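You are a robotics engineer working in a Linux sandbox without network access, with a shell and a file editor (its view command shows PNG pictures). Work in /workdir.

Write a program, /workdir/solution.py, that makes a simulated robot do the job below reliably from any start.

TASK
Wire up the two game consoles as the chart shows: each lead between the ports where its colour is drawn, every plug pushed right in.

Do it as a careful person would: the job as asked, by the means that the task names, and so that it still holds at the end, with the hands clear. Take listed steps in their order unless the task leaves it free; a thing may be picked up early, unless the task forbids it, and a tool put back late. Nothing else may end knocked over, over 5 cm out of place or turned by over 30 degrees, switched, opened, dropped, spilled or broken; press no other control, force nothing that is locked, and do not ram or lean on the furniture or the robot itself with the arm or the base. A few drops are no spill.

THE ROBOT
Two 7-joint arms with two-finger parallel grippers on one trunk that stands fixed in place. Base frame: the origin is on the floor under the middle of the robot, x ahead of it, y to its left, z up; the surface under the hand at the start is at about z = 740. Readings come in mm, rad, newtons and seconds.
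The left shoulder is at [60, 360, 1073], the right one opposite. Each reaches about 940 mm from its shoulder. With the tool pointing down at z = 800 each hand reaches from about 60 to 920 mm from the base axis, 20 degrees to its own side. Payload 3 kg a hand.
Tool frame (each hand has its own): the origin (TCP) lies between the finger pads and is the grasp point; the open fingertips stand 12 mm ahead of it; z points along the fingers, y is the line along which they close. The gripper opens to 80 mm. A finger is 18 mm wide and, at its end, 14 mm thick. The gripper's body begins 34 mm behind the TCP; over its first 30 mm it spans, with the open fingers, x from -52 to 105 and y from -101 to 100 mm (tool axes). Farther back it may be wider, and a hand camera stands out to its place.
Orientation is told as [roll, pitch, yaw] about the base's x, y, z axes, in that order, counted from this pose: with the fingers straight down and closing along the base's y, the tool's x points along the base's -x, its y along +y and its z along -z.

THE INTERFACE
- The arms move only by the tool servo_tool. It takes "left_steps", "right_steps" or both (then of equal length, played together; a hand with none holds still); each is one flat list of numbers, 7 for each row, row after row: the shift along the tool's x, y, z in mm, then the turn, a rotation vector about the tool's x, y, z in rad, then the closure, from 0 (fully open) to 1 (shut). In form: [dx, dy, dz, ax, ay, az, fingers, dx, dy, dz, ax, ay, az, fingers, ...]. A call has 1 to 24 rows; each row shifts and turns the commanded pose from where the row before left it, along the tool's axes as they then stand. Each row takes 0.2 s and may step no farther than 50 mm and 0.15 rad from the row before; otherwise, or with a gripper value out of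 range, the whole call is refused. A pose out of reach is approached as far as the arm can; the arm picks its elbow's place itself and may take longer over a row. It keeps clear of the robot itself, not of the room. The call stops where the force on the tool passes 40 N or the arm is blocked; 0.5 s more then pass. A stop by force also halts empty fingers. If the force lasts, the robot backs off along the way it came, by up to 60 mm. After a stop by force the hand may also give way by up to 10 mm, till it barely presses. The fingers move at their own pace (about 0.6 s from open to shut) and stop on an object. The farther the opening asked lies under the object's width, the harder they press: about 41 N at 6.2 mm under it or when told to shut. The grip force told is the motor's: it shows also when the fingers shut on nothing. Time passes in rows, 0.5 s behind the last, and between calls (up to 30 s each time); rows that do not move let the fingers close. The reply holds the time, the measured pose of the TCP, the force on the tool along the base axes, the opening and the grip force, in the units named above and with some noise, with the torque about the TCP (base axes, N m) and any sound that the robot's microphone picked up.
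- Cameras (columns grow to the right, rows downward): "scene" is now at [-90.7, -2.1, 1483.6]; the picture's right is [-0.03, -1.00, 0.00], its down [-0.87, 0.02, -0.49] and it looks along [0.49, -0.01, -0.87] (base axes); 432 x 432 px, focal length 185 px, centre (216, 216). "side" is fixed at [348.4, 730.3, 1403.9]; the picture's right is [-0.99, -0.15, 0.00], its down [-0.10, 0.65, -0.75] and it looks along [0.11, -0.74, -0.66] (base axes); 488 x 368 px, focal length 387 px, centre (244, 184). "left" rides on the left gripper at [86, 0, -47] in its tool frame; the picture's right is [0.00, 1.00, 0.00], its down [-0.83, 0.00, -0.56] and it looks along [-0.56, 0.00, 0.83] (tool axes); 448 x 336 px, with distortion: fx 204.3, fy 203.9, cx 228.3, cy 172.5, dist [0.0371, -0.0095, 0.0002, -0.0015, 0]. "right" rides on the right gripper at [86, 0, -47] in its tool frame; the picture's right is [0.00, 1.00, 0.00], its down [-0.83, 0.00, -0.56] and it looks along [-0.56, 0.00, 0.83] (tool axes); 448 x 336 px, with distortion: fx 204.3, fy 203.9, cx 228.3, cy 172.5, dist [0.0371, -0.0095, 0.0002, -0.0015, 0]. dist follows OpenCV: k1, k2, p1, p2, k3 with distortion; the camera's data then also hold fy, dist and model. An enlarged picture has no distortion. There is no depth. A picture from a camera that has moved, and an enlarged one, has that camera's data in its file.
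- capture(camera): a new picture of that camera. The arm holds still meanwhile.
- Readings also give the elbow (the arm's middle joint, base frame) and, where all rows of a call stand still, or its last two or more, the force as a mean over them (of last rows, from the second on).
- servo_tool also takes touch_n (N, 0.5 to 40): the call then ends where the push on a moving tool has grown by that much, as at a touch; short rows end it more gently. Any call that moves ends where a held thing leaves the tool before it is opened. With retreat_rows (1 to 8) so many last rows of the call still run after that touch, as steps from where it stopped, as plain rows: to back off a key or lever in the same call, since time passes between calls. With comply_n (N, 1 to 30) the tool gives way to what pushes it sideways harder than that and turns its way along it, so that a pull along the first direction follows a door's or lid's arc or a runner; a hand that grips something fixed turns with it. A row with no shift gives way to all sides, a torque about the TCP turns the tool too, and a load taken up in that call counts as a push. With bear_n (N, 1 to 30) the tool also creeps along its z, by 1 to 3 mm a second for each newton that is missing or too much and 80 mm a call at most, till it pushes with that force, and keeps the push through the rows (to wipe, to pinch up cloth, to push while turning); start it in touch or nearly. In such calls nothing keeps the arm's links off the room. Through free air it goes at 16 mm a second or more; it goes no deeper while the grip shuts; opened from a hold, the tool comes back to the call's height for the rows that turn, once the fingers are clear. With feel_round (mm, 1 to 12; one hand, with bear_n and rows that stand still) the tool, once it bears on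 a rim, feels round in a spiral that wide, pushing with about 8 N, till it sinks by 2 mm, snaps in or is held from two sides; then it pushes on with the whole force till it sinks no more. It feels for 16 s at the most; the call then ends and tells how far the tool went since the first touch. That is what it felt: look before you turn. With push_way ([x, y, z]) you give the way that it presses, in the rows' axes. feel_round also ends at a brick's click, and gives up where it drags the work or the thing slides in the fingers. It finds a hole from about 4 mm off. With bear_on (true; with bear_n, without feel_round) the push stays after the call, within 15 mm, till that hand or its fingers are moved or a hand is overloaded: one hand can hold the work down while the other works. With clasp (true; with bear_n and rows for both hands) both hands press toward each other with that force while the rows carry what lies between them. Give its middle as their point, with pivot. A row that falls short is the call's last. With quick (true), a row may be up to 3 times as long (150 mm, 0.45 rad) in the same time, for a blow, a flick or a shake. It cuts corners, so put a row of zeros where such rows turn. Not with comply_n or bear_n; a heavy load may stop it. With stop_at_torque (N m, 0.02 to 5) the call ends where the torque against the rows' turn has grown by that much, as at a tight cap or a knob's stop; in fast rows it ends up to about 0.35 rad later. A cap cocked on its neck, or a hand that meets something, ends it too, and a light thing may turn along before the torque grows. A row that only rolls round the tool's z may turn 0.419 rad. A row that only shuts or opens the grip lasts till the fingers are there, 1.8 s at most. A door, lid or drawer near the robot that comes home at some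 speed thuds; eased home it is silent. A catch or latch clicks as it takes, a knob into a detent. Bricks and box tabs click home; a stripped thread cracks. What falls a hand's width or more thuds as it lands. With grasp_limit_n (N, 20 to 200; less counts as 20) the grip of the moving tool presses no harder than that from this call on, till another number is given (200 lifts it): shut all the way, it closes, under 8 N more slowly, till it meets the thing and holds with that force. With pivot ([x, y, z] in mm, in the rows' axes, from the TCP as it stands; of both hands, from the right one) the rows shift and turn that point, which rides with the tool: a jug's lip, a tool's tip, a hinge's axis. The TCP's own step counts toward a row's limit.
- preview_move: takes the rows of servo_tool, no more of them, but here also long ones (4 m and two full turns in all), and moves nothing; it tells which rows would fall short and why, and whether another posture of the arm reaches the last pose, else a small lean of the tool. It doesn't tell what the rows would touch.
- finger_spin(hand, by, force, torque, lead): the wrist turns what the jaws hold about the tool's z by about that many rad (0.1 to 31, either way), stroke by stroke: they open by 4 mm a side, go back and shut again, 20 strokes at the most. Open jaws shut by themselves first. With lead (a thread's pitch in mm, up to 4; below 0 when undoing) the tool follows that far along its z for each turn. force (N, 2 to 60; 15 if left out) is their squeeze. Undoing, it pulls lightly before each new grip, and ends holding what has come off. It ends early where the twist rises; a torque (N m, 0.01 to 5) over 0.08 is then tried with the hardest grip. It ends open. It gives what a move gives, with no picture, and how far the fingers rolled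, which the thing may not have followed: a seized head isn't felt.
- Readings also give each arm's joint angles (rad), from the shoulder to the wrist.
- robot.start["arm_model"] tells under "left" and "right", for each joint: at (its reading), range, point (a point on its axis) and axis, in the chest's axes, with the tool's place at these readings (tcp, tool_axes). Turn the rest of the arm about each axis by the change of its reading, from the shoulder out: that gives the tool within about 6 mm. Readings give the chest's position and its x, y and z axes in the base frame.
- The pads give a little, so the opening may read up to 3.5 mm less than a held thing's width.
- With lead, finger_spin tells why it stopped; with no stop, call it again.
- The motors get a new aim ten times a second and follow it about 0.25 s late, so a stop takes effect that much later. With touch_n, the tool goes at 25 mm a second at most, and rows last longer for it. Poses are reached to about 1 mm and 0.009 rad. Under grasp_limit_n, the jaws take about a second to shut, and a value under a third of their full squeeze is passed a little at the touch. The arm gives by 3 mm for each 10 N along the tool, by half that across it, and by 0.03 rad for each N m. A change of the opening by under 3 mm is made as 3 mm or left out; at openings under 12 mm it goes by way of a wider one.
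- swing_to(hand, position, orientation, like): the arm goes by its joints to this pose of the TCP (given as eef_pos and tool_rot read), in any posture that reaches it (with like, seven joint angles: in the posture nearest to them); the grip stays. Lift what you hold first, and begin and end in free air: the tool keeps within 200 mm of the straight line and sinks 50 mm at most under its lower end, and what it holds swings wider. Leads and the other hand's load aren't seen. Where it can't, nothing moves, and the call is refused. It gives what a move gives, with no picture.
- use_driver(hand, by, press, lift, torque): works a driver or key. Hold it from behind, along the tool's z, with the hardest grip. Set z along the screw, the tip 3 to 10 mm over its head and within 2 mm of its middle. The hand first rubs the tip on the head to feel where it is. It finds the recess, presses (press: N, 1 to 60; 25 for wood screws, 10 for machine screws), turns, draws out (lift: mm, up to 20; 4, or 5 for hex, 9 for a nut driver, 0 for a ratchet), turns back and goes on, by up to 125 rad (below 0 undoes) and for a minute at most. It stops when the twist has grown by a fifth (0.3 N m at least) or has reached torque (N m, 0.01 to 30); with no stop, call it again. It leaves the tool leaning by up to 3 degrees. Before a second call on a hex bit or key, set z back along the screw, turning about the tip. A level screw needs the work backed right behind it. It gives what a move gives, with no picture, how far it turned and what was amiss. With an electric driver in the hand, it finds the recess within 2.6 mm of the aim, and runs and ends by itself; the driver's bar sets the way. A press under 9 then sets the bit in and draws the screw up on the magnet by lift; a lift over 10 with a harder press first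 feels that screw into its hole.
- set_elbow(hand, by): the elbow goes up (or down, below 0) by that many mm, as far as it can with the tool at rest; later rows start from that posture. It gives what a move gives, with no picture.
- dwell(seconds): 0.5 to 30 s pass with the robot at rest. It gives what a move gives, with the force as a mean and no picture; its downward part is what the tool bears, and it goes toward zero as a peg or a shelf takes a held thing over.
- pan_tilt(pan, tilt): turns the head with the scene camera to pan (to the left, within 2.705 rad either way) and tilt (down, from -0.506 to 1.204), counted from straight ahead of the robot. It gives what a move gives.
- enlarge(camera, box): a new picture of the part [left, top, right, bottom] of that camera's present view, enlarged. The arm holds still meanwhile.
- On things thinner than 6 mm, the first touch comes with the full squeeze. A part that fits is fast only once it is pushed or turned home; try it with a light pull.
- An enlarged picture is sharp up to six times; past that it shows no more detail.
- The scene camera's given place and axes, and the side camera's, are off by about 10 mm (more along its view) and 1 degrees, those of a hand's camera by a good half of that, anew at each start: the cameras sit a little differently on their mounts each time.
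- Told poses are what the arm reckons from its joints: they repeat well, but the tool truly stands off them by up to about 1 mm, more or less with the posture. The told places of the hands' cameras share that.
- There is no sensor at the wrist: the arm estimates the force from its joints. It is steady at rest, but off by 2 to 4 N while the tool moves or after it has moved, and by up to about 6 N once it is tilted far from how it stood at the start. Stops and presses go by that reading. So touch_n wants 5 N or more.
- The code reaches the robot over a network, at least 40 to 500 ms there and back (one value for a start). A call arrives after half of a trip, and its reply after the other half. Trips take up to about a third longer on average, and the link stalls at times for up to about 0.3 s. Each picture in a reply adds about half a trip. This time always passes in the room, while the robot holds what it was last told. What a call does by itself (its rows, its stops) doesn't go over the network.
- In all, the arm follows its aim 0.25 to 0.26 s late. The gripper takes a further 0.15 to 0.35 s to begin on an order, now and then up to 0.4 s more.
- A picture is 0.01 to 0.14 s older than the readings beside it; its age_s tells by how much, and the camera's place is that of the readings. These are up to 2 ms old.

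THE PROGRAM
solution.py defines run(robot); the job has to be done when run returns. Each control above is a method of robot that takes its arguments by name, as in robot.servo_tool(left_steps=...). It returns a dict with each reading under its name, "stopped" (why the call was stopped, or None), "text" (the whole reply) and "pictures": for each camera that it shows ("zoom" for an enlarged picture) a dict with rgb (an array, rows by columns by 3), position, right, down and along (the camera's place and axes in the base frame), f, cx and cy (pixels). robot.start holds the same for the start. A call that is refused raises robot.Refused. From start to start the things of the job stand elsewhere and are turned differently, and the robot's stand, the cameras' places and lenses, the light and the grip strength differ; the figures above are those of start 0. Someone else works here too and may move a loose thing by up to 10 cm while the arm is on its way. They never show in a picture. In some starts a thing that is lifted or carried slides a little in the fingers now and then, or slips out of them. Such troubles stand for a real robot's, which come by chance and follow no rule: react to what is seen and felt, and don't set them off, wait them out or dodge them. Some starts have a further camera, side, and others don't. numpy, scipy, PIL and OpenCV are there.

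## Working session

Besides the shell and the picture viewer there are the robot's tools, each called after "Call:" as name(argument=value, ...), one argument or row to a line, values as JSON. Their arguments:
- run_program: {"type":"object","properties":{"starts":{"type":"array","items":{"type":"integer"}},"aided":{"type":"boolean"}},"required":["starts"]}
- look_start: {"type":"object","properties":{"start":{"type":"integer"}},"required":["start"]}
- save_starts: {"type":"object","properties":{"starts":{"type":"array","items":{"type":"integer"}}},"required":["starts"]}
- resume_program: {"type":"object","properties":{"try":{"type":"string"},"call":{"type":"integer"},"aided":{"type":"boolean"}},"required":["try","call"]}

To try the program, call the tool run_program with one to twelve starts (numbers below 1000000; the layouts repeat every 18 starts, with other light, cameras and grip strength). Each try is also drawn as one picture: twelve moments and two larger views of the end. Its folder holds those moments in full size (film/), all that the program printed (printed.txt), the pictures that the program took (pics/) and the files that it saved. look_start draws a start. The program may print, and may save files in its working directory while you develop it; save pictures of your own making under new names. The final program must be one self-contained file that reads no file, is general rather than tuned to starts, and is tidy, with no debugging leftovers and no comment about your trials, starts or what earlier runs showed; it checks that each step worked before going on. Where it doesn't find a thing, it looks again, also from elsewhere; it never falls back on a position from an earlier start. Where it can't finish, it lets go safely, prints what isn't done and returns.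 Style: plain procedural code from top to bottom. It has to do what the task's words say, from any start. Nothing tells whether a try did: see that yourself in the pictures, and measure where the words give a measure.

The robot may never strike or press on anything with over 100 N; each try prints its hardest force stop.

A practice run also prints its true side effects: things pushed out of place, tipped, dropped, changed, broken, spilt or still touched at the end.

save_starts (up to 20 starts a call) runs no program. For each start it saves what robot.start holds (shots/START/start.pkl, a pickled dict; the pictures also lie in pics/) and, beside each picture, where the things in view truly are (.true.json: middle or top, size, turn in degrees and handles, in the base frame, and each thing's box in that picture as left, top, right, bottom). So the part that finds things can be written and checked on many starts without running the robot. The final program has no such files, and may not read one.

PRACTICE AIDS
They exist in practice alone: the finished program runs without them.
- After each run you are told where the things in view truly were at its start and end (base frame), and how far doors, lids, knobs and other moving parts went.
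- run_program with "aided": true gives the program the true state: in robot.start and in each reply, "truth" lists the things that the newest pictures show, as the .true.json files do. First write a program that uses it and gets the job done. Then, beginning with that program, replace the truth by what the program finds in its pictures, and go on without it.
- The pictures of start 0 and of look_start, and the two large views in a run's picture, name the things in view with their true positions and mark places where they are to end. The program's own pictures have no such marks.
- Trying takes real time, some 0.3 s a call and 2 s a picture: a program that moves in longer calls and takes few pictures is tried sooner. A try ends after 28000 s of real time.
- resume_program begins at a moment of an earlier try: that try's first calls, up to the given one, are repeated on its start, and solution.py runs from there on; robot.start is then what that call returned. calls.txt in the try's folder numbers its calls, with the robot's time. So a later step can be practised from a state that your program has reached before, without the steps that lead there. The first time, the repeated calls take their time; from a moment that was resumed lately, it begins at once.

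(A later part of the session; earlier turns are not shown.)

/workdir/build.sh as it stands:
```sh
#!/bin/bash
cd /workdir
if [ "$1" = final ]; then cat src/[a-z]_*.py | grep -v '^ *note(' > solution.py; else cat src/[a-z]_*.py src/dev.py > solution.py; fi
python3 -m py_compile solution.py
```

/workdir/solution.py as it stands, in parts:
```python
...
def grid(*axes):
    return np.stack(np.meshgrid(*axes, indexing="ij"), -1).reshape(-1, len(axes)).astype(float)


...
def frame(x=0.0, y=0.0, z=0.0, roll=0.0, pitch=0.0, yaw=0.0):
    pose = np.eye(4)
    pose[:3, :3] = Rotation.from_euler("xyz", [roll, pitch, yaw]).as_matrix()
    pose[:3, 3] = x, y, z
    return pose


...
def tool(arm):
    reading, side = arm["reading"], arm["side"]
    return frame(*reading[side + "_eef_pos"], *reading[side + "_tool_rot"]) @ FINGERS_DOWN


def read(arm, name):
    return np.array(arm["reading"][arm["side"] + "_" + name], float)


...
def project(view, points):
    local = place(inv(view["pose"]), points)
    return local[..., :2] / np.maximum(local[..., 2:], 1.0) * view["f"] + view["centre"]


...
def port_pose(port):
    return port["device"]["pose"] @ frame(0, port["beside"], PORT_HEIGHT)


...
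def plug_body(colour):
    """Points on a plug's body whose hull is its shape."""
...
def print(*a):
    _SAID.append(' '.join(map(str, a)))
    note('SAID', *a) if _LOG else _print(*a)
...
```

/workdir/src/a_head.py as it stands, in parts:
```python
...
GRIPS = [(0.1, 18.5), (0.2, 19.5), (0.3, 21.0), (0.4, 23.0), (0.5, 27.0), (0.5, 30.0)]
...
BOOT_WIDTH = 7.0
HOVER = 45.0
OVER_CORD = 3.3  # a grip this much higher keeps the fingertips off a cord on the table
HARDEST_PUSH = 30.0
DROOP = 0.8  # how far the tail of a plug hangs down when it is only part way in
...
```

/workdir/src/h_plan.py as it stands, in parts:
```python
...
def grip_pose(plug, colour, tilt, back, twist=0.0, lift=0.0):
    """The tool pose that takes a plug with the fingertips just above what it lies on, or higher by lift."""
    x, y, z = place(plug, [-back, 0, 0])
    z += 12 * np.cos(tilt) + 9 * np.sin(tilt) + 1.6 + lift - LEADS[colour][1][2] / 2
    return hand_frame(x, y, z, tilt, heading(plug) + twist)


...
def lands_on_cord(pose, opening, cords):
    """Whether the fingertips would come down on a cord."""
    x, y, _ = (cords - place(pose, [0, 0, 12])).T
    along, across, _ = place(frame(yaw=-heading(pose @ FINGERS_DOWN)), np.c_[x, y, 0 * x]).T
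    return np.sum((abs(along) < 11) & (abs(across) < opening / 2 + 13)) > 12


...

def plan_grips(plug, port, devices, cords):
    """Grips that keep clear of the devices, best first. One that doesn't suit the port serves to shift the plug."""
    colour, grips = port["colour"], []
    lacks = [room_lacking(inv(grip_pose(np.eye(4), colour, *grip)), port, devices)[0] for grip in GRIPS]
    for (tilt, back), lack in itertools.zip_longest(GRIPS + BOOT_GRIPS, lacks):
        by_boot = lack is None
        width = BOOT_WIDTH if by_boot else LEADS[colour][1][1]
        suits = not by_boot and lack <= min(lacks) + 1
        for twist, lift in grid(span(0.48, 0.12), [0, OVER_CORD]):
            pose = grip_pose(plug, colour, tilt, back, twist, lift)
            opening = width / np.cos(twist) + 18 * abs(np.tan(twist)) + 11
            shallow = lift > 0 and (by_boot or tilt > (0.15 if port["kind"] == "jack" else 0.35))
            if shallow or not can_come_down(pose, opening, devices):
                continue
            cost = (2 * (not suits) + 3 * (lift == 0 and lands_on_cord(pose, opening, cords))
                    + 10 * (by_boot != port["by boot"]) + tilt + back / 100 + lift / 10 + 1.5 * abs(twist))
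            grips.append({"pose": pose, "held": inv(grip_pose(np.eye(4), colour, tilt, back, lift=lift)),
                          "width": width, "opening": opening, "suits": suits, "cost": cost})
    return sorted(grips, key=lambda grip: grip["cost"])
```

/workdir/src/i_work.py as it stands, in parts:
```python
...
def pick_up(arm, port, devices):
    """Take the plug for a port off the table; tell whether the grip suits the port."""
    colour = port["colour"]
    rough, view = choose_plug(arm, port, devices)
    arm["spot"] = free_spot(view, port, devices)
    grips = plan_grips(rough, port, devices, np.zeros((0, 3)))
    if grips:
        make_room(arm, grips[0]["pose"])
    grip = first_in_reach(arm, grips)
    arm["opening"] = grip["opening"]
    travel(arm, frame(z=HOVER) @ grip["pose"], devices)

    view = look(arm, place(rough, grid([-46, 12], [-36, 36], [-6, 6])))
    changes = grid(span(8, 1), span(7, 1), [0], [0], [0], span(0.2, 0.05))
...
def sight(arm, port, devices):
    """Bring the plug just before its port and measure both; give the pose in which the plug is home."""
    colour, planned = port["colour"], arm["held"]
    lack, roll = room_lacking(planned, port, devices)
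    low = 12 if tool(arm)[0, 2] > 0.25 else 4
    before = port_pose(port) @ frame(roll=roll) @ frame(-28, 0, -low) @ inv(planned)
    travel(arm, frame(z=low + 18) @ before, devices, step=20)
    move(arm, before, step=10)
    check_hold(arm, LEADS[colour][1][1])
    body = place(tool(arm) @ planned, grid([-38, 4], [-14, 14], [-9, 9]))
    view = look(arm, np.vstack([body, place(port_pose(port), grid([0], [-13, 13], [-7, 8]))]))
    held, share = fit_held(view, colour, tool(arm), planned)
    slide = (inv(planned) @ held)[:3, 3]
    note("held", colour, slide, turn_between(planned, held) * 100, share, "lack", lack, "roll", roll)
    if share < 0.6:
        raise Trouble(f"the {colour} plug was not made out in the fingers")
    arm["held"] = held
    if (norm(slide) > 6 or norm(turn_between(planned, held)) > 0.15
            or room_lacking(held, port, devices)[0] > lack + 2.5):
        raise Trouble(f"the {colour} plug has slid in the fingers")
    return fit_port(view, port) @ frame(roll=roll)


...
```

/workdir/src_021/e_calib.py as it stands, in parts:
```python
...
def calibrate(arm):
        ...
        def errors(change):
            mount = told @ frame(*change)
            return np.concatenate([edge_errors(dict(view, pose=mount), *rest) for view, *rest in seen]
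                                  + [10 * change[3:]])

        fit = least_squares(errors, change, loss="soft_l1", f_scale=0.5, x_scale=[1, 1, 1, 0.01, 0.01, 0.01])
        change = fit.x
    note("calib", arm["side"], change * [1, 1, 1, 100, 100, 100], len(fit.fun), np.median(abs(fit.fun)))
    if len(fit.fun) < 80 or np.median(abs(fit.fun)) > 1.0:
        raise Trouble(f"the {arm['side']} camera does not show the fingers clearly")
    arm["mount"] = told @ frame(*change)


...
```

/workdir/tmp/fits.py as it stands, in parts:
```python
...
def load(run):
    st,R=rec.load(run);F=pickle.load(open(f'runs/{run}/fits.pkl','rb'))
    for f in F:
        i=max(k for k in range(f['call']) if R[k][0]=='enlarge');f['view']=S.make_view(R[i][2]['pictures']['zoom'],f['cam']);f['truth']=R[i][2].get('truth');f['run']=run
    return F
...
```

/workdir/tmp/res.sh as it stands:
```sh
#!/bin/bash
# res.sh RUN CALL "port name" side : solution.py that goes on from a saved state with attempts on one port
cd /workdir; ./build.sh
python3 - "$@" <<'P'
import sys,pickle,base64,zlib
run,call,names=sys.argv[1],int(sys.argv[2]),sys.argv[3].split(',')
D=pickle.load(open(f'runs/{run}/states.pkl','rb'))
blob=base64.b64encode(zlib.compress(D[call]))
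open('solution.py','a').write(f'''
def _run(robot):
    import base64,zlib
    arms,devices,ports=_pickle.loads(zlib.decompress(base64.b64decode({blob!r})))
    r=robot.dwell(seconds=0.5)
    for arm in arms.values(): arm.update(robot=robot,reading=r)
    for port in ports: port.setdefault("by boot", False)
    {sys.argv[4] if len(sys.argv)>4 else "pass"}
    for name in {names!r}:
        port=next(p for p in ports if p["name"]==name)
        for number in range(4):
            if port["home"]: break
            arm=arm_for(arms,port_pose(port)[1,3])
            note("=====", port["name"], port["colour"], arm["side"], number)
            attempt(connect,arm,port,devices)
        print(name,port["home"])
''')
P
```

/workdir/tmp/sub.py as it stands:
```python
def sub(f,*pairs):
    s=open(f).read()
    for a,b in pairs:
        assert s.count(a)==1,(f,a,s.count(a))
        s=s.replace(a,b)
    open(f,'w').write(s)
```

```bash
cd /workdir && python3 - <<'E'
import sys; sys.path[:0]=['tmp']
from sub import sub
sub('src/a_head.py',('HOVER = 45.0\n','HOVER = 45.0\nSIGHTING = 28.0  # a held plug and its port are measured this far apart\n'))
sub('src/e_calib.py',('len(fit.fun) < 80','len(fit.fun) < 66'))
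sub('src/h_plan.py',
('def plan_grips(plug, port, devices, cords):','''def sight_window(arm, held, colour):
    """From what height to what height over a held plug the camera sees the front that it is sighted before."""
    lens = dict(arm["lens"], pose=inv(held) @ arm["mount"])
    heights = np.arange(-15.0, 60)
    rows = project(lens, grid([SIGHTING], [0], heights))[:, 1]
    return np.interp([project(lens, plug_body(colour))[:, 1].max(), lens["rgb"].shape[0] - 5], rows, heights)


def plan_grips(arm, plug, port, devices, cords):'''),
('''            cost = (2 * (not suits) + 3 * (lift == 0 and lands_on_cord(pose, opening, cords))
                    + 10 * (by_boot != port["by boot"]) + tilt + back / 100 + lift / 10 + 1.5 * abs(twist))
            grips.append({"pose": pose, "held": inv(grip_pose(np.eye(4), colour, tilt, back, lift=lift)),
                          "width": width, "opening": opening, "suits": suits, "cost": cost})
''','''            held = inv(grip_pose(np.eye(4), colour, tilt, back, lift=lift))
            lowest, highest = sight_window(arm, held, colour)
            suits = not by_boot and lack <= min(lacks) + 1 and (highest - lowest > 8.5 or tilt == GRIPS[-1][0])
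            cost = (2 * (not suits) + 3 * (lift == 0 and lands_on_cord(pose, opening, cords))
                    + 10 * (by_boot != port["by boot"]) + tilt + back / 100 + lift / 10 + 1.5 * abs(twist))
            grips.append({"pose": pose, "held": held, "width": width, "opening": opening, "suits": suits, "cost": cost})
'''),
('''        suits = not by_boot and lack <= min(lacks) + 1
''',''))
sub('src/i_work.py',
('plan_grips(rough,','plan_grips(arm, rough,'),('plan_grips(plug,','plan_grips(arm, plug,'),
('''    low = 12 if tool(arm)[0, 2] > 0.25 else 4
    before = port_pose(port) @ frame(roll=roll) @ frame(-28, 0, -low) @ inv(planned)
''','''    lowest, highest = sight_window(arm, planned, colour)
    low = min(lowest + 8, (lowest + highest) / 2)
    before = port_pose(port) @ frame(roll=roll) @ frame(-SIGHTING, 0, -low) @ inv(planned)
'''),
('"lack", lack, "roll", roll)','"lack", lack, "roll", roll, "win", lowest, highest)'))
E
./build.sh final; awk 'length>120{print FNR": "length}' solution.py; ./build.sh; python3 - <<'E'
import sys,pickle,time; sys.path[:0]=['/workdir','/workdir/tmp']
import numpy as np,solution as S
np.set_printoptions(precision=1,suppress=True)
D=pickle.load(open('runs/025_start110/states.pkl','rb'));print(sorted(D))
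arms,dev,ports=pickle.loads(D[36])
for side in arms:
  for p in ports[1::4]:
    t=time.process_time();G=S.plan_grips(arms[side],S.frame(530,S.port_pose(p)[1,3],746),p,dev,np.zeros((0,3)))
    print(side,p['name'],round(time.process_time()-t,1),[(round(g['cost'],2),g['suits'],S.sight_window(arms[side],g['held'],p['colour'])) for g in G[:2]])
E
tmp/res.sh 025_start110 36 "grey console LINK,switch IN 1"; grep -E 'grip |hover red|closed' runs/025_start105/log.txt | tail -9
```

```text
[25, 27, 29, 32, 34, 36, 55, 75, 95, 114, 148, 179, 198, 232, 263, 299, 318, 351, 382, 419, 462, 464, 466, 469, 471, 473, 492, 512, 532, 552, 554, 556, 559, 561, 563, 582, 602, 636, 638, 640, 643, 645]
left grey console LINK 0.1 [(np.float64(0.4), np.True_, array([-0.2,  9.9])), (np.float64(0.51), np.True_, array([ 2.2, 15.2]))]
left switch IN 2 0.1 [(np.float64(0.4), np.True_, array([0.6, 9.4])), (np.float64(0.51), np.True_, array([ 3. , 14.7]))]
left speaker AUDIO 0.2 [(np.float64(0.77), np.True_, array([10.1, 26.6])), (np.float64(0.8), np.True_, array([ 9.9, 27.2]))]
right grey console LINK 0.2 [(np.float64(0.29), np.True_, array([-6.2, 17.2])), (np.float64(0.4), np.True_, array([-3.5, 22.3]))]
right switch IN 2 0.1 [(np.float64(0.29), np.True_, array([-5.4, 16.7])), (np.float64(0.4), np.True_, array([-2.7, 21.8]))]
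right speaker AUDIO 0.2 [(np.float64(0.77), np.True_, array([ 4.9, 39. ])), (np.float64(0.8), np.True_, array([ 4.9, 39.5]))]
[311] hover red [443.71  31.  ] 0.07 [-2.11  3.32] 0.86 spot [563.   -68.23]
[312] grip 0.10 2.62 23.00 [-17.24   0.    13.53] False
[315] closed 10.8 23.7 0.36 [ 0.5 -0.7  2.4]
[327] hover red [560.18 -66.34] -0.14 [-2.02 -0.11] 1.00 spot [501.43 -96.8 ]
[328] grip 0.20 0.40 23.00 [-17.29   0.    12.84] True
[331] closed 10.8 23.9 0.15 [ 1.3 -0.4  2.2]
[363] hover red [ 434.66 -328.38] -0.05 [-3.47  1.12] 0.86 spot [ 546.21 -419.98]
[364] grip 0.48 0.77 23.00 [-18.69   0.    22.11] True
[367] closed 10.4 24.0 1.35 [1.5 0.6 1.7]
```

Call:
resume_program(
  try="025_start110",
  call=36,
)

```text
start 110: the program ran to its end; ended at 146 s after 66 calls; force stops 0; side effects: none; picture: runs/026_start110/film.png
truly, at the start (base frame, mm): yellow lead middle [347.0, 132.0, 740.0]; yellow plug middle [438.0, 354.0, 746.0], turned -77.0 degrees; yellow plug middle [527.0, -26.0, 746.0], turned -77.0 degrees; green lead middle [403.0, 224.0, 743.0]; green plug middle [464.0, 301.0, 745.0], turned -69.0 degrees; green plug middle [500.0, 208.0, 745.0], turned -69.0 degrees; blue lead middle [467.0, 118.0, 743.0]; blue plug middle [557.0, 150.0, 746.0], turned -100.0 degrees; blue plug middle [542.0, 58.0, 746.0], turned -100.0 degrees; red lead middle [384.0, -239.0, 742.0]; red plug middle [566.0, -101.0, 746.0], turned -105.0 degrees; red plug middle [473.0, -449.0, 746.0], turned -105.0 degrees; white lead middle [454.0, -265.0, 743.0]; white plug middle [511.0, -181.0, 746.0], turned -67.0 degrees; white plug middle [554.0, -284.0, 746.0], turned -67.0 degrees; small monitor middle [725.0, -268.0, 841.0], turned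 -90.0 degrees
truly, at the end (base frame, mm): yellow lead middle [347.0, 132.0, 740.0]; yellow plug middle [438.0, 354.0, 746.0], turned -77.0 degrees; yellow plug middle [527.0, -26.0, 746.0], turned -77.0 degrees; green lead middle [492.0, 291.0, 753.0]; green plug middle [609.0, 310.0, 774.0], turned -90.0 degrees; green plug middle [516.0, 202.0, 745.0], turned -124.0 degrees; blue lead middle [505.0, 80.0, 753.0]; blue plug middle [561.0, 147.0, 746.0], turned -80.0 degrees; blue plug middle [609.0, 47.0, 774.0], turned -90.0 degrees; red lead middle [384.0, -239.0, 742.0]; red plug middle [566.0, -101.0, 746.0], turned -105.0 degrees; red plug middle [473.0, -449.0, 746.0], turned -105.0 degrees; white lead middle [454.0, -265.0, 743.0]; white plug middle [511.0, -181.0, 746.0], turned -67.0 degrees; white plug middle [554.0, -284.0, 746.0], turned -67.0 degrees; video switch middle [691.0, -40.0, 773.0], turned -90.0 degrees
1 remarks; ['switch IN 1 True']
```

```bash
cd /workdir; grep -vE '  push|front|lettering' runs/026_start110/log.txt | cut -c1-150
```

```text
[1] ===== grey console LINK green left 0
[3] ports grey console VIDEO 0.00 -0.40 0.30 0.06
[5] loose green [476.96 306.87] 0.39 0.97
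[5] loose green [512.96 214.87] 0.39 0.94
[8] hover green [477.17 305.83] 0.37 [-0.2  -1.05] 1.00 spot [560.91 310.35]
[9] grip 0.20 0.40 29.00 [-17.19   0.    13.33] True
[12] closed 17.2 34.8 0.05 [-0.6 -0.5  1.1]
[16] held green [-0.1   0.09 -1.03] [-0.    0.2   0.25] 0.99 lack 0 roll 0.00 win -0.24 9.99
[16] port grey console LINK [ 0.   -0.19 -0.5 ] [622.91 309.84 772.8 ] 0.50 0.71
[21] lined [-10.49   0.42   0.01] [-1.4  0.2  0.4] [-0.14  0.5   0.15  2.34 -0.56  0.12  0.52]
[29] heard: snap
[30]   eased [0.91 0.22 0.41] [-2.4 -1.3  2.7]
[34] in port grey console LINK [1.52 0.01 0.  ] 0.96
[34] SAID grey console LINK True
[34] ===== switch IN 1 blue left 0
[36] ports switch IN 1 -0.50 0.00 0.30 0.06
[38] loose blue [556.39  56.36] -0.13 0.97
[38] loose blue [571.39 146.36] -0.13 0.95
[41] hover blue [555.27  56.23] -0.17 [-1.09 -0.27] 0.93 spot [509.77  21.32]
[42] grip 0.20 0.40 32.00 [-17.29   0.    12.84] True
[45] closed 20.2 35.3 0.05 [-1.5 -2.6 -0.3]
[49] held blue [ 0.87  0.01 -0.65] [-0.   -0.63 -0.09] 1.00 lack 0 roll 0.00 win 0.57 9.49
[49] port switch IN 1 [ 0.    0.13 -0.23] [623.84  47.12 773.07] 0.50 0.96
[54] lined [-9.72 -0.27  0.06] [-1.   0.   0.6] [ 0.16  0.68  0.34  2.   -0.77  0.43  1.11]
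[61] heard: snap
[62]   eased [-0.64 -0.56  0.12] [-2.6 -3.5  0. ]
[66] in port switch IN 1 [-0.77 -0.    0.  ] 0.89
[66] SAID switch IN 1 True
```

```bash
cd /workdir && ./build.sh final && wc solution.py && python -c "import ast;ast.parse(open('solution.py').read())" && grep -nE "note\(|truth|open\(|pickle" solution.py; sed -n 1,420p solution.py
```

```text
 1224  7498 57192 solution.py
"""Wire the two game consoles as the chart shows.

Lengths are in mm, angles in rad, and poses are 4 x 4 matrices in the base frame.
Plugs, ports and devices share one convention: x is the way a plug goes in, z is up.
A plug's origin is the middle of its shoulder, so a seated plug has its port's pose.
"""
import itertools

import cv2
import numpy as np
from numpy.linalg import inv, norm
from scipy.optimize import least_squares
from scipy.spatial.transform import Rotation

TABLE = 740.0
PORT_HEIGHT = 33.3
UNDERCUT = 2.2  # the shadow under a device begins this far behind its front

# From left to right: name, rough place beside the switch, (depth, width, height), ports.
DEVICES = [
    ("grey console", 390, (170, 150, 68), [("VIDEO", 35), ("LINK", -35)]),
    ("cream console", 217, (170, 150, 68), [("LINK", 35), ("VIDEO", -35)]),
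    ("switch", 0, (130, 235, 70), [("IN 1", 87), ("IN 2", 30), ("AUDIO", -30), ("OUT", -87)]),
    ("monitor", -226, (200, 176, 202), [("VIDEO", 28)]),
    ("speaker", -388, (130, 105, 172), [("AUDIO", 0)]),
]

# Half the width and half the height of a port's opening.
SOCKETS = {"jack": (2.15, 2.15), "link": (6.62, 2.86), "video": (7.57, 2.86)}
# The kind of plug, its body's (length, width, thickness), and its look in neutral light.
LEADS = {
    "green": ("link", (30, 18, 11), (85, 160, 98)),
    "blue": ("video", (30, 21, 12), (70, 113, 200)),
    "white": ("video", (30, 21, 12), None),
    "yellow": ("video", (30, 21, 12), (240, 208, 68)),
    "red": ("jack", (30, 12, 12), (185, 62, 67)),
}
TIPS = {"jack": 12.0, "link": 8.5, "video": 8.5}
# Ways to hold a plug: the hand's tilt, and how far behind the shoulder it grips.
GRIPS = [(0.1, 18.5), (0.2, 19.5), (0.3, 21.0), (0.4, 23.0), (0.5, 27.0), (0.5, 30.0)]
# Ways to take it by the boot behind its body, only to get it out of a tight place.
BOOT_GRIPS = [(0.1, 42.0), (0.3, 45.0), (0.5, 48.0)]
BOOT_WIDTH = 7.0
HOVER = 45.0
SIGHTING = 28.0  # a held plug and its port are measured this far apart
OVER_CORD = 3.3  # a grip this much higher keeps the fingertips off a cord on the table
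HARDEST_PUSH = 30.0
DROOP = 0.8  # how far the tail of a plug hangs down when it is only part way in
# Where the ten ports are drawn across the chart.
CHART_SLOTS = np.array([0, 0.102, 0.225, 0.33, 0.445, 0.536, 0.625, 0.716, 0.85, 1])

# Joint angles of either arm when it is parked: with the elbow up, and with it tucked in.
ELBOW_UP = [0.0, -0.5, 0.0, 2.6, 0.0, 1.05, 0.0]
ELBOW_IN = [-1.3, -0.95, 1.1, 2.6, 0.8, 1.35, -0.8]
FINGERS_DOWN = np.diag([-1.0, 1.0, -1.0, 1.0])


class Trouble(Exception):
    """A step did not work out."""


# ---------------------------------------------------------------- geometry

def unit(vectors):
    return vectors / np.maximum(norm(vectors, axis=-1, keepdims=True), 1e-9)


def grid(*axes):
    return np.stack(np.meshgrid(*axes, indexing="ij"), -1).reshape(-1, len(axes)).astype(float)


def span(reach, step):
    return np.arange(-round(reach / step), round(reach / step) + 1) * step


def frame(x=0.0, y=0.0, z=0.0, roll=0.0, pitch=0.0, yaw=0.0):
    pose = np.eye(4)
    pose[:3, :3] = Rotation.from_euler("xyz", [roll, pitch, yaw]).as_matrix()
    pose[:3, 3] = x, y, z
    return pose


def hand_frame(x, y, z, tilt=0.0, yaw=0.0):
    """A tool pose with the fingers down, their tips swung forward by tilt."""
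    return frame(x, y, z, pitch=-tilt, yaw=yaw) @ FINGERS_DOWN


def place(pose, points):
    return np.asarray(points, float) @ pose[:3, :3].T + pose[:3, 3]


def heading(pose):
    return np.arctan2(pose[1, 0], pose[0, 0])


def turn_between(start, goal):
    return Rotation.from_matrix(start[:3, :3].T @ goal[:3, :3]).as_rotvec()


def blend(start, goal, share):
    pose = start + share * (goal - start)
    pose[:3, :3] = start[:3, :3] @ Rotation.from_rotvec(share * turn_between(start, goal)).as_matrix()
    return pose


# ---------------------------------------------------------------- moving

def tool(arm):
    reading, side = arm["reading"], arm["side"]
    return frame(*reading[side + "_eef_pos"], *reading[side + "_tool_rot"]) @ FINGERS_DOWN


def read(arm, name):
    return np.array(arm["reading"][arm["side"] + "_" + name], float)


def rows_between(arm, start, goal, step):
    turn = turn_between(start, goal)
    count = int(max(1, np.ceil(norm(goal[:3, 3] - start[:3, 3]) / step), np.ceil(norm(turn) / 0.12)))
    shift = (goal[:3, 3] - start[:3, 3]) / count
    return [[*(shift @ blend(start, goal, k / count)[:3, :3]), *(turn / count), 1 - arm["opening"] / 80]
            for k in range(count)]


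def still_rows(arm, count):
    return [[0, 0, 0, 0, 0, 0, 1 - arm["opening"] / 80]] * count


def servo(arm, rows, **options):
    """Play rows; tell whether they all ran."""
    arm["parked"] = False
    for first in range(0, len(rows), 24):
        steps = [float(value) for value in np.ravel(rows[first:first + 24])]
        arm["reading"] = arm["robot"].servo_tool(**{arm["side"] + "_steps": steps}, **options)
        if arm["reading"]["stopped"]:
            return False
    return True


def move(arm, *goals, step=40):
    """Go through the goals in straight lines, and check that the last is reached."""
    for goals in (goals, goals[-1:]):
        poses = [tool(arm), *goals]
        rows = [row for start, goal in zip(poses, goals) for row in rows_between(arm, start, goal, step)]
        if not servo(arm, rows + still_rows(arm, 1)):
            raise Trouble(f"the {arm['side']} hand was stopped: {arm['reading']['stopped']}")
        off = max(norm(tool(arm)[:3, 3] - goals[-1][:3, 3]), 100 * norm(turn_between(tool(arm), goals[-1])))
        if off < 3.5:
            return
        if off > 20 or norm(read(arm, "force")) > 12:
            break
    raise Trouble(f"the {arm['side']} hand did not get where it was sent")


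def feel_way(arm, goal, step, force):
    """Go toward a pose till something is touched; give the way that is left."""
    servo(arm, rows_between(arm, tool(arm), goal, step) + still_rows(arm, 1), touch_n=force)
    return norm(goal[:3, 3] - tool(arm)[:3, 3])


def set_opening(arm, opening):
    arm["opening"] = opening
    servo(arm, still_rows(arm, 3))


def twisted(arm):
    """Whether the elbow has gone far to one side."""
    joints = abs(read(arm, "joint angles"))
    return joints[2] > 0.9 or joints[4] > 1.5


def swing_to_rest(arm, posture):
    arm["reading"] = arm["robot"].swing_to(hand=arm["side"], position=arm["rest"][:3, 3].tolist(),
                                           orientation=[0, 0, 0], like=posture)
    arm["parked"] = not twisted(arm)


def park(arm):
    """Bring the hand upright, up and to its own side, with the elbow up."""
    if arm["parked"]:
        return
    for inward, elbow in ((0, 0), (0, 200), (0.4, 0), (0, -100)):
        x, y, z = tool(arm)[:3, 3]
        try:
            if elbow:
                arm["reading"] = arm["robot"].set_elbow(hand=arm["side"], by=elbow)
            upright = hand_frame(x - 60 * max(tool(arm)[0, 2], 0), y * (1 - inward), max(z, 830))
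            move(arm, upright, frame(z=max(1000 - upright[2, 3], 0)) @ upright, arm["rest"])
        except (Trouble, arm["robot"].Refused) as trouble:
            print(f"While parking: {trouble}.")
        if tool(arm)[2, 3] > 940:
            break
    else:
        raise Trouble(f"the {arm['side']} hand cannot be lifted")
    if twisted(arm) or norm(tool(arm) - arm["rest"]) > 6:
        swing_to_rest(arm, ELBOW_UP)
    arm["parked"] = True


def make_room(arm, pose):
    """Tuck the elbow in before a steep tilt near the shoulder, which the wrist cannot take otherwise."""
    wrist = place(pose, [0, 0, -207])
    if pose[0, 2] > 0.33 and norm(wrist - [60, 0.9 * arm["rest"][1, 3], 1073]) < 470:
        park(arm)
        swing_to_rest(arm, ELBOW_IN)


def in_reach(arm, *goals):
    poses = [tool(arm), *goals]
    rows = [[*(inv(start) @ goal)[:3, 3], *turn_between(start, goal), 0] for start, goal in zip(poses, goals)]
    reply = arm["robot"].preview_move(**{arm["side"] + "_steps": [float(value) for value in np.ravel(rows)]})
    return "fall short" not in reply["text"]


# ---------------------------------------------------------------- pictures

def project(view, points):
    local = place(inv(view["pose"]), points)
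    return local[..., :2] / np.maximum(local[..., 2:], 1.0) * view["f"] + view["centre"]


def sample(image, pixels):
    flat = np.asarray(pixels, np.float32).reshape(-1, 2)
    padded = np.vstack([flat, np.zeros((-len(flat) % 1024, 2), np.float32)]).reshape(-1, 1024, 2)
    values = cv2.remap(image, padded, None, cv2.INTER_LINEAR, borderMode=cv2.BORDER_REPLICATE)
    return values.reshape(-1, *image.shape[2:])[:len(flat)].reshape(pixels.shape[:-1] + image.shape[2:])


def in_view(view, pixels):
    return ((pixels > 2) & (pixels < np.array(view["rgb"].shape[1::-1]) - 3)).all(-1)


def make_view(picture, pose=None):
    """A picture with its colour cast taken out, and its camera."""
    if pose is None:
        pose = np.eye(4)
        pose[:3] = np.transpose([picture[key] for key in ("right", "down", "along", "position")])
    rgb = picture["rgb"].astype(np.float32) + 1
    tint = rgb / rgb.mean(2, keepdims=True)
    plain = (np.ptp(tint, axis=2) < 0.3) & (rgb.mean(2) > 40)
    if plain.any():
        rgb /= np.median(tint[plain], axis=0)
    return {"pose": pose, "f": picture["f"], "centre": np.array([picture["cx"], picture["cy"]]) - 0.5,
            "rgb": rgb, "light": np.log(rgb.mean(2) + 10)}


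def enlarge(robot, camera, view, points):
    """An undistorted picture that just holds the points, or the whole view without any."""
    size = np.array(view["rgb"].shape[1::-1], float)
    middle, half = size / 2, size / 2
    if points is not None:
        pixels = project(view, points)
        half = size / 2 * np.clip((np.ptp(pixels, axis=0) / size).max() * 1.08, 1 / 6, 1)
        middle = np.clip((pixels.min(0) + pixels.max(0)) / 2, half, size - half)
    box = [float(value) for value in (*(middle - half), *(middle + half))]
    return robot.enlarge(camera=camera, box=box)["pictures"]["zoom"]


def look(arm, points=None):
    pose = tool(arm) @ arm["mount"]
    return make_view(enlarge(arm["robot"], arm["side"], dict(arm["lens"], pose=pose), points), pose)


def outward_normals(view, points, along, outward):
    """Pixels of points on an edge, and the edge's normals in the picture."""
    pixels = project(view, points)
    normals = unit(project(view, points + 0.1 * along) - pixels)[:, ::-1] * [1, -1]
    sides = ((project(view, points + 0.1 * outward) - pixels) * normals).sum(1, keepdims=True)
    return pixels, normals * np.sign(sides)


def change_of(inner, outer):
    """The rise from one set of samples to another, or for colour samples how far they differ."""
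    return norm(outer - inner, axis=-1) if inner.ndim == 3 else outer - inner


def find_edges(image, pixels, normals, reach):
    """Where the image rises most steeply along each normal, and by how much."""
    steps = span(max(reach, 1.5) + 1.5, 0.5)
    line = pixels[:, None] + steps[:, None] * normals[:, None]
    beside = (normals[:, ::-1] * [1, -1])[:, None]
    profile = np.mean([sample(image, line + k * beside) for k in (-1, 0, 1)], axis=0)
    rise = change_of(profile[:, :-4], profile[:, 4:])
    best = rise[:, 1:-1].argmax(1) + 1
    before, peak, after = (rise[np.arange(len(best)), best + k] for k in (-1, 0, 1))
    fine = np.clip(0.5 * (before - after) / np.minimum(before - 2 * peak + after, -1e-6), -1, 1)
    return pixels + (steps[2:-2][best] + 0.5 * fine)[:, None] * normals, peak


def edge_errors(view, points, edges, normals):
    return ((project(view, points) - edges) * normals).sum(1)


def seen_from(view, pose):
    return dict(view, pose=inv(pose) @ view["pose"])


def sample_moved(view, image, pose, points, changes):
    """For each small change of a pose, what an image shows at points that ride with it."""
    turns = Rotation.from_euler("xyz", changes[:, 3:]).as_matrix()
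    return sample(image, project(seen_from(view, pose), points @ turns.transpose(0, 2, 1) + changes[:, None, :3]))


def contrasts(view, image, pose, outline, changes, gap):
    """For each small change of a pose, how much the image rises across each outline point."""
    points, _, outward = outline
    return change_of(*(sample_moved(view, image, pose, points + k * outward, changes) for k in (-gap, gap)))


def fit_outline(view, image, pose, start, outline_at, slack, reaches, least_rise):
    """Change a pose, beginning with the change start, so that its outline lies on edges.

    slack is the likely error of each of the pose's six values. Gives the fitted pose
    and the share of the outline that the picture bears out.
    """
    scale = view["f"] / norm(pose[:3, 3] - view["pose"][:3, 3])
    grain = max(0.12 * scale, 0.4)
    slack = np.array(slack, float)
    change = np.array(start, float)
    for reach in reaches:
        points, along, outward = outline_at(pose @ frame(*change))
        pixels, normals = outward_normals(seen_from(view, pose @ frame(*change)), points, along, outward)
        edges, rise = find_edges(image, pixels, normals, reach * scale)
        good = in_view(view, pixels) & (rise > least_rise)

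        def errors(change):
            return edge_errors(seen_from(view, pose @ frame(*change)), points, edges, normals) / grain

        for _ in range(4):
            error = errors(change)
            slopes = np.transpose([errors(change + 0.01 * step) - error for step in np.diag(slack)]) / 0.01
            weighted = slopes.T * (good * 8 / len(points) / (1 + (error * grain / (0.4 * reach * scale)) ** 2))
            pull = weighted @ error + change / np.maximum(slack, 1e-9)
            change -= slack * np.linalg.solve(weighted @ slopes + np.eye(6), pull * (slack > 0))
    return pose @ frame(*change), np.mean(good & (abs(errors(change)) < 2.5))


def colour_share(rgb, colour):
    """How much of a lead's colour each pixel has, from 0 to 1."""
    wanted = np.array(LEADS[colour][2], np.float32)
    wanted = wanted / wanted.mean() - 1
    mean = rgb.mean(-1, keepdims=True)
    tint = (rgb - mean) / (mean + 8)
    along = tint @ wanted / (wanted @ wanted)
    across = norm(tint - along[..., None] * wanted, axis=-1) / norm(wanted)
    return np.clip((along - 2 * across) / 0.5, 0, 1)


# ---------------------------------------------------------------- hand cameras

def pad_borders(opening):
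    """Points, directions and outward sides of the borders between dark pads and light fingers."""
    borders = []
    for side in (1, -1):
        borders += [[(9, side * (opening / 2 + 9.4), z), (0, 0, 1), (0, side, 0)] for z in np.linspace(-3, 9, 14)]
        borders += [[(x, side * (opening / 2 + 8.0), -4.8), (1, 0, 0), (0, side, 0)] for x in np.linspace(-7, 7.5, 14)]
    return np.array(borders, float).transpose(1, 0, 2)


def finger_view(arm, mount, points):
    view = make_view(enlarge(arm["robot"], arm["side"], dict(arm["lens"], pose=mount), points), mount)
    return view, pad_borders(float(read(arm, "gripper_width")))


def calibrate(arm):
    """Find how the camera really sits on the hand from what it sees of the fingers."""
    told = arm["mount"]
    set_opening(arm, 80)
    view, (points, _, outward) = finger_view(arm, told, None)
    shifts = grid(span(16, 1), span(16, 1), span(34, 2))
    shifted = points[::2] - (shifts @ told[:3, :3].T)[:, None]
    light, dark = (sample(view["light"], project(view, shifted + k * outward[::2])) for k in (1.5, -1.5))
    contrast = np.minimum(light - dark, 1).reshape(len(shifts), 4, -1).mean(2)
    change = np.r_[shifts[(contrast.min(1) + contrast.mean(1)).argmax()], 0, 0, 0]

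    around = grid([-12, 12], [-12, 12], [-8, 14])
    shots = [finger_view(arm, told @ frame(*change), around + [0, y, 0]) for y in (47, -47)]
    set_opening(arm, 20)
    shots.append(finger_view(arm, told @ frame(*change), around * [1, 2.3, 1]))
    set_opening(arm, 80)

    for reach in (3, 1.5, 0.6, 0.3):
        seen = []
        for view, (points, along, outward) in shots:
            view["pose"] = told @ frame(*change)
            pixels, normals = outward_normals(view, points, along, outward)
            edges, rise = find_edges(view["rgb"].mean(2), pixels, normals, reach * view["f"] / 100)
            good = in_view(view, pixels) & (rise > 8)
            seen.append((view, points[good], edges[good], normals[good]))

        def errors(change):
            mount = told @ frame(*change)
            return np.concatenate([edge_errors(dict(view, pose=mount), *rest) for view, *rest in seen]
                                  + [10 * change[3:]])

        fit = least_squares(errors, change, loss="soft_l1", f_scale=0.5, x_scale=[1, 1, 1, 0.01, 0.01, 0.01])
        change = fit.x
    if len(fit.fun) < 66 or np.median(abs(fit.fun)) > 1.0:
        raise Trouble(f"the {arm['side']} camera does not show the fingers clearly")
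    arm["mount"] = told @ frame(*change)


def new_arm(robot, side):
    arm = {"robot": robot, "side": side, "reading": robot.start, "opening": 80.0, "held": None, "parked": False,
           "rest": hand_frame(430, 400 if side == "left" else -400, 1060),
           "lens": make_view(robot.start["pictures"][side])}
    arm["mount"] = inv(tool(arm)) @ arm["lens"]["pose"]
    return arm


# ---------------------------------------------------------------- devices and chart

def find_switch(view):
    """The foot of the switch: a long dark front right behind bare table."""
    xs, ys = np.arange(380, 900, 2.0), np.arange(-360, 300, 2.0)
    light = sample(view["light"], project(view, grid(xs, ys, [TABLE]))).reshape(len(xs), len(ys))
    pattern = np.zeros((21, 125), np.float32)
    pattern[:10], pattern[11:] = 1 / 1250, -1 / 1250
    score = cv2.matchTemplate(light, pattern, cv2.TM_CCORR)
    row, column = np.unravel_index(score.argmax(), score.shape)
```

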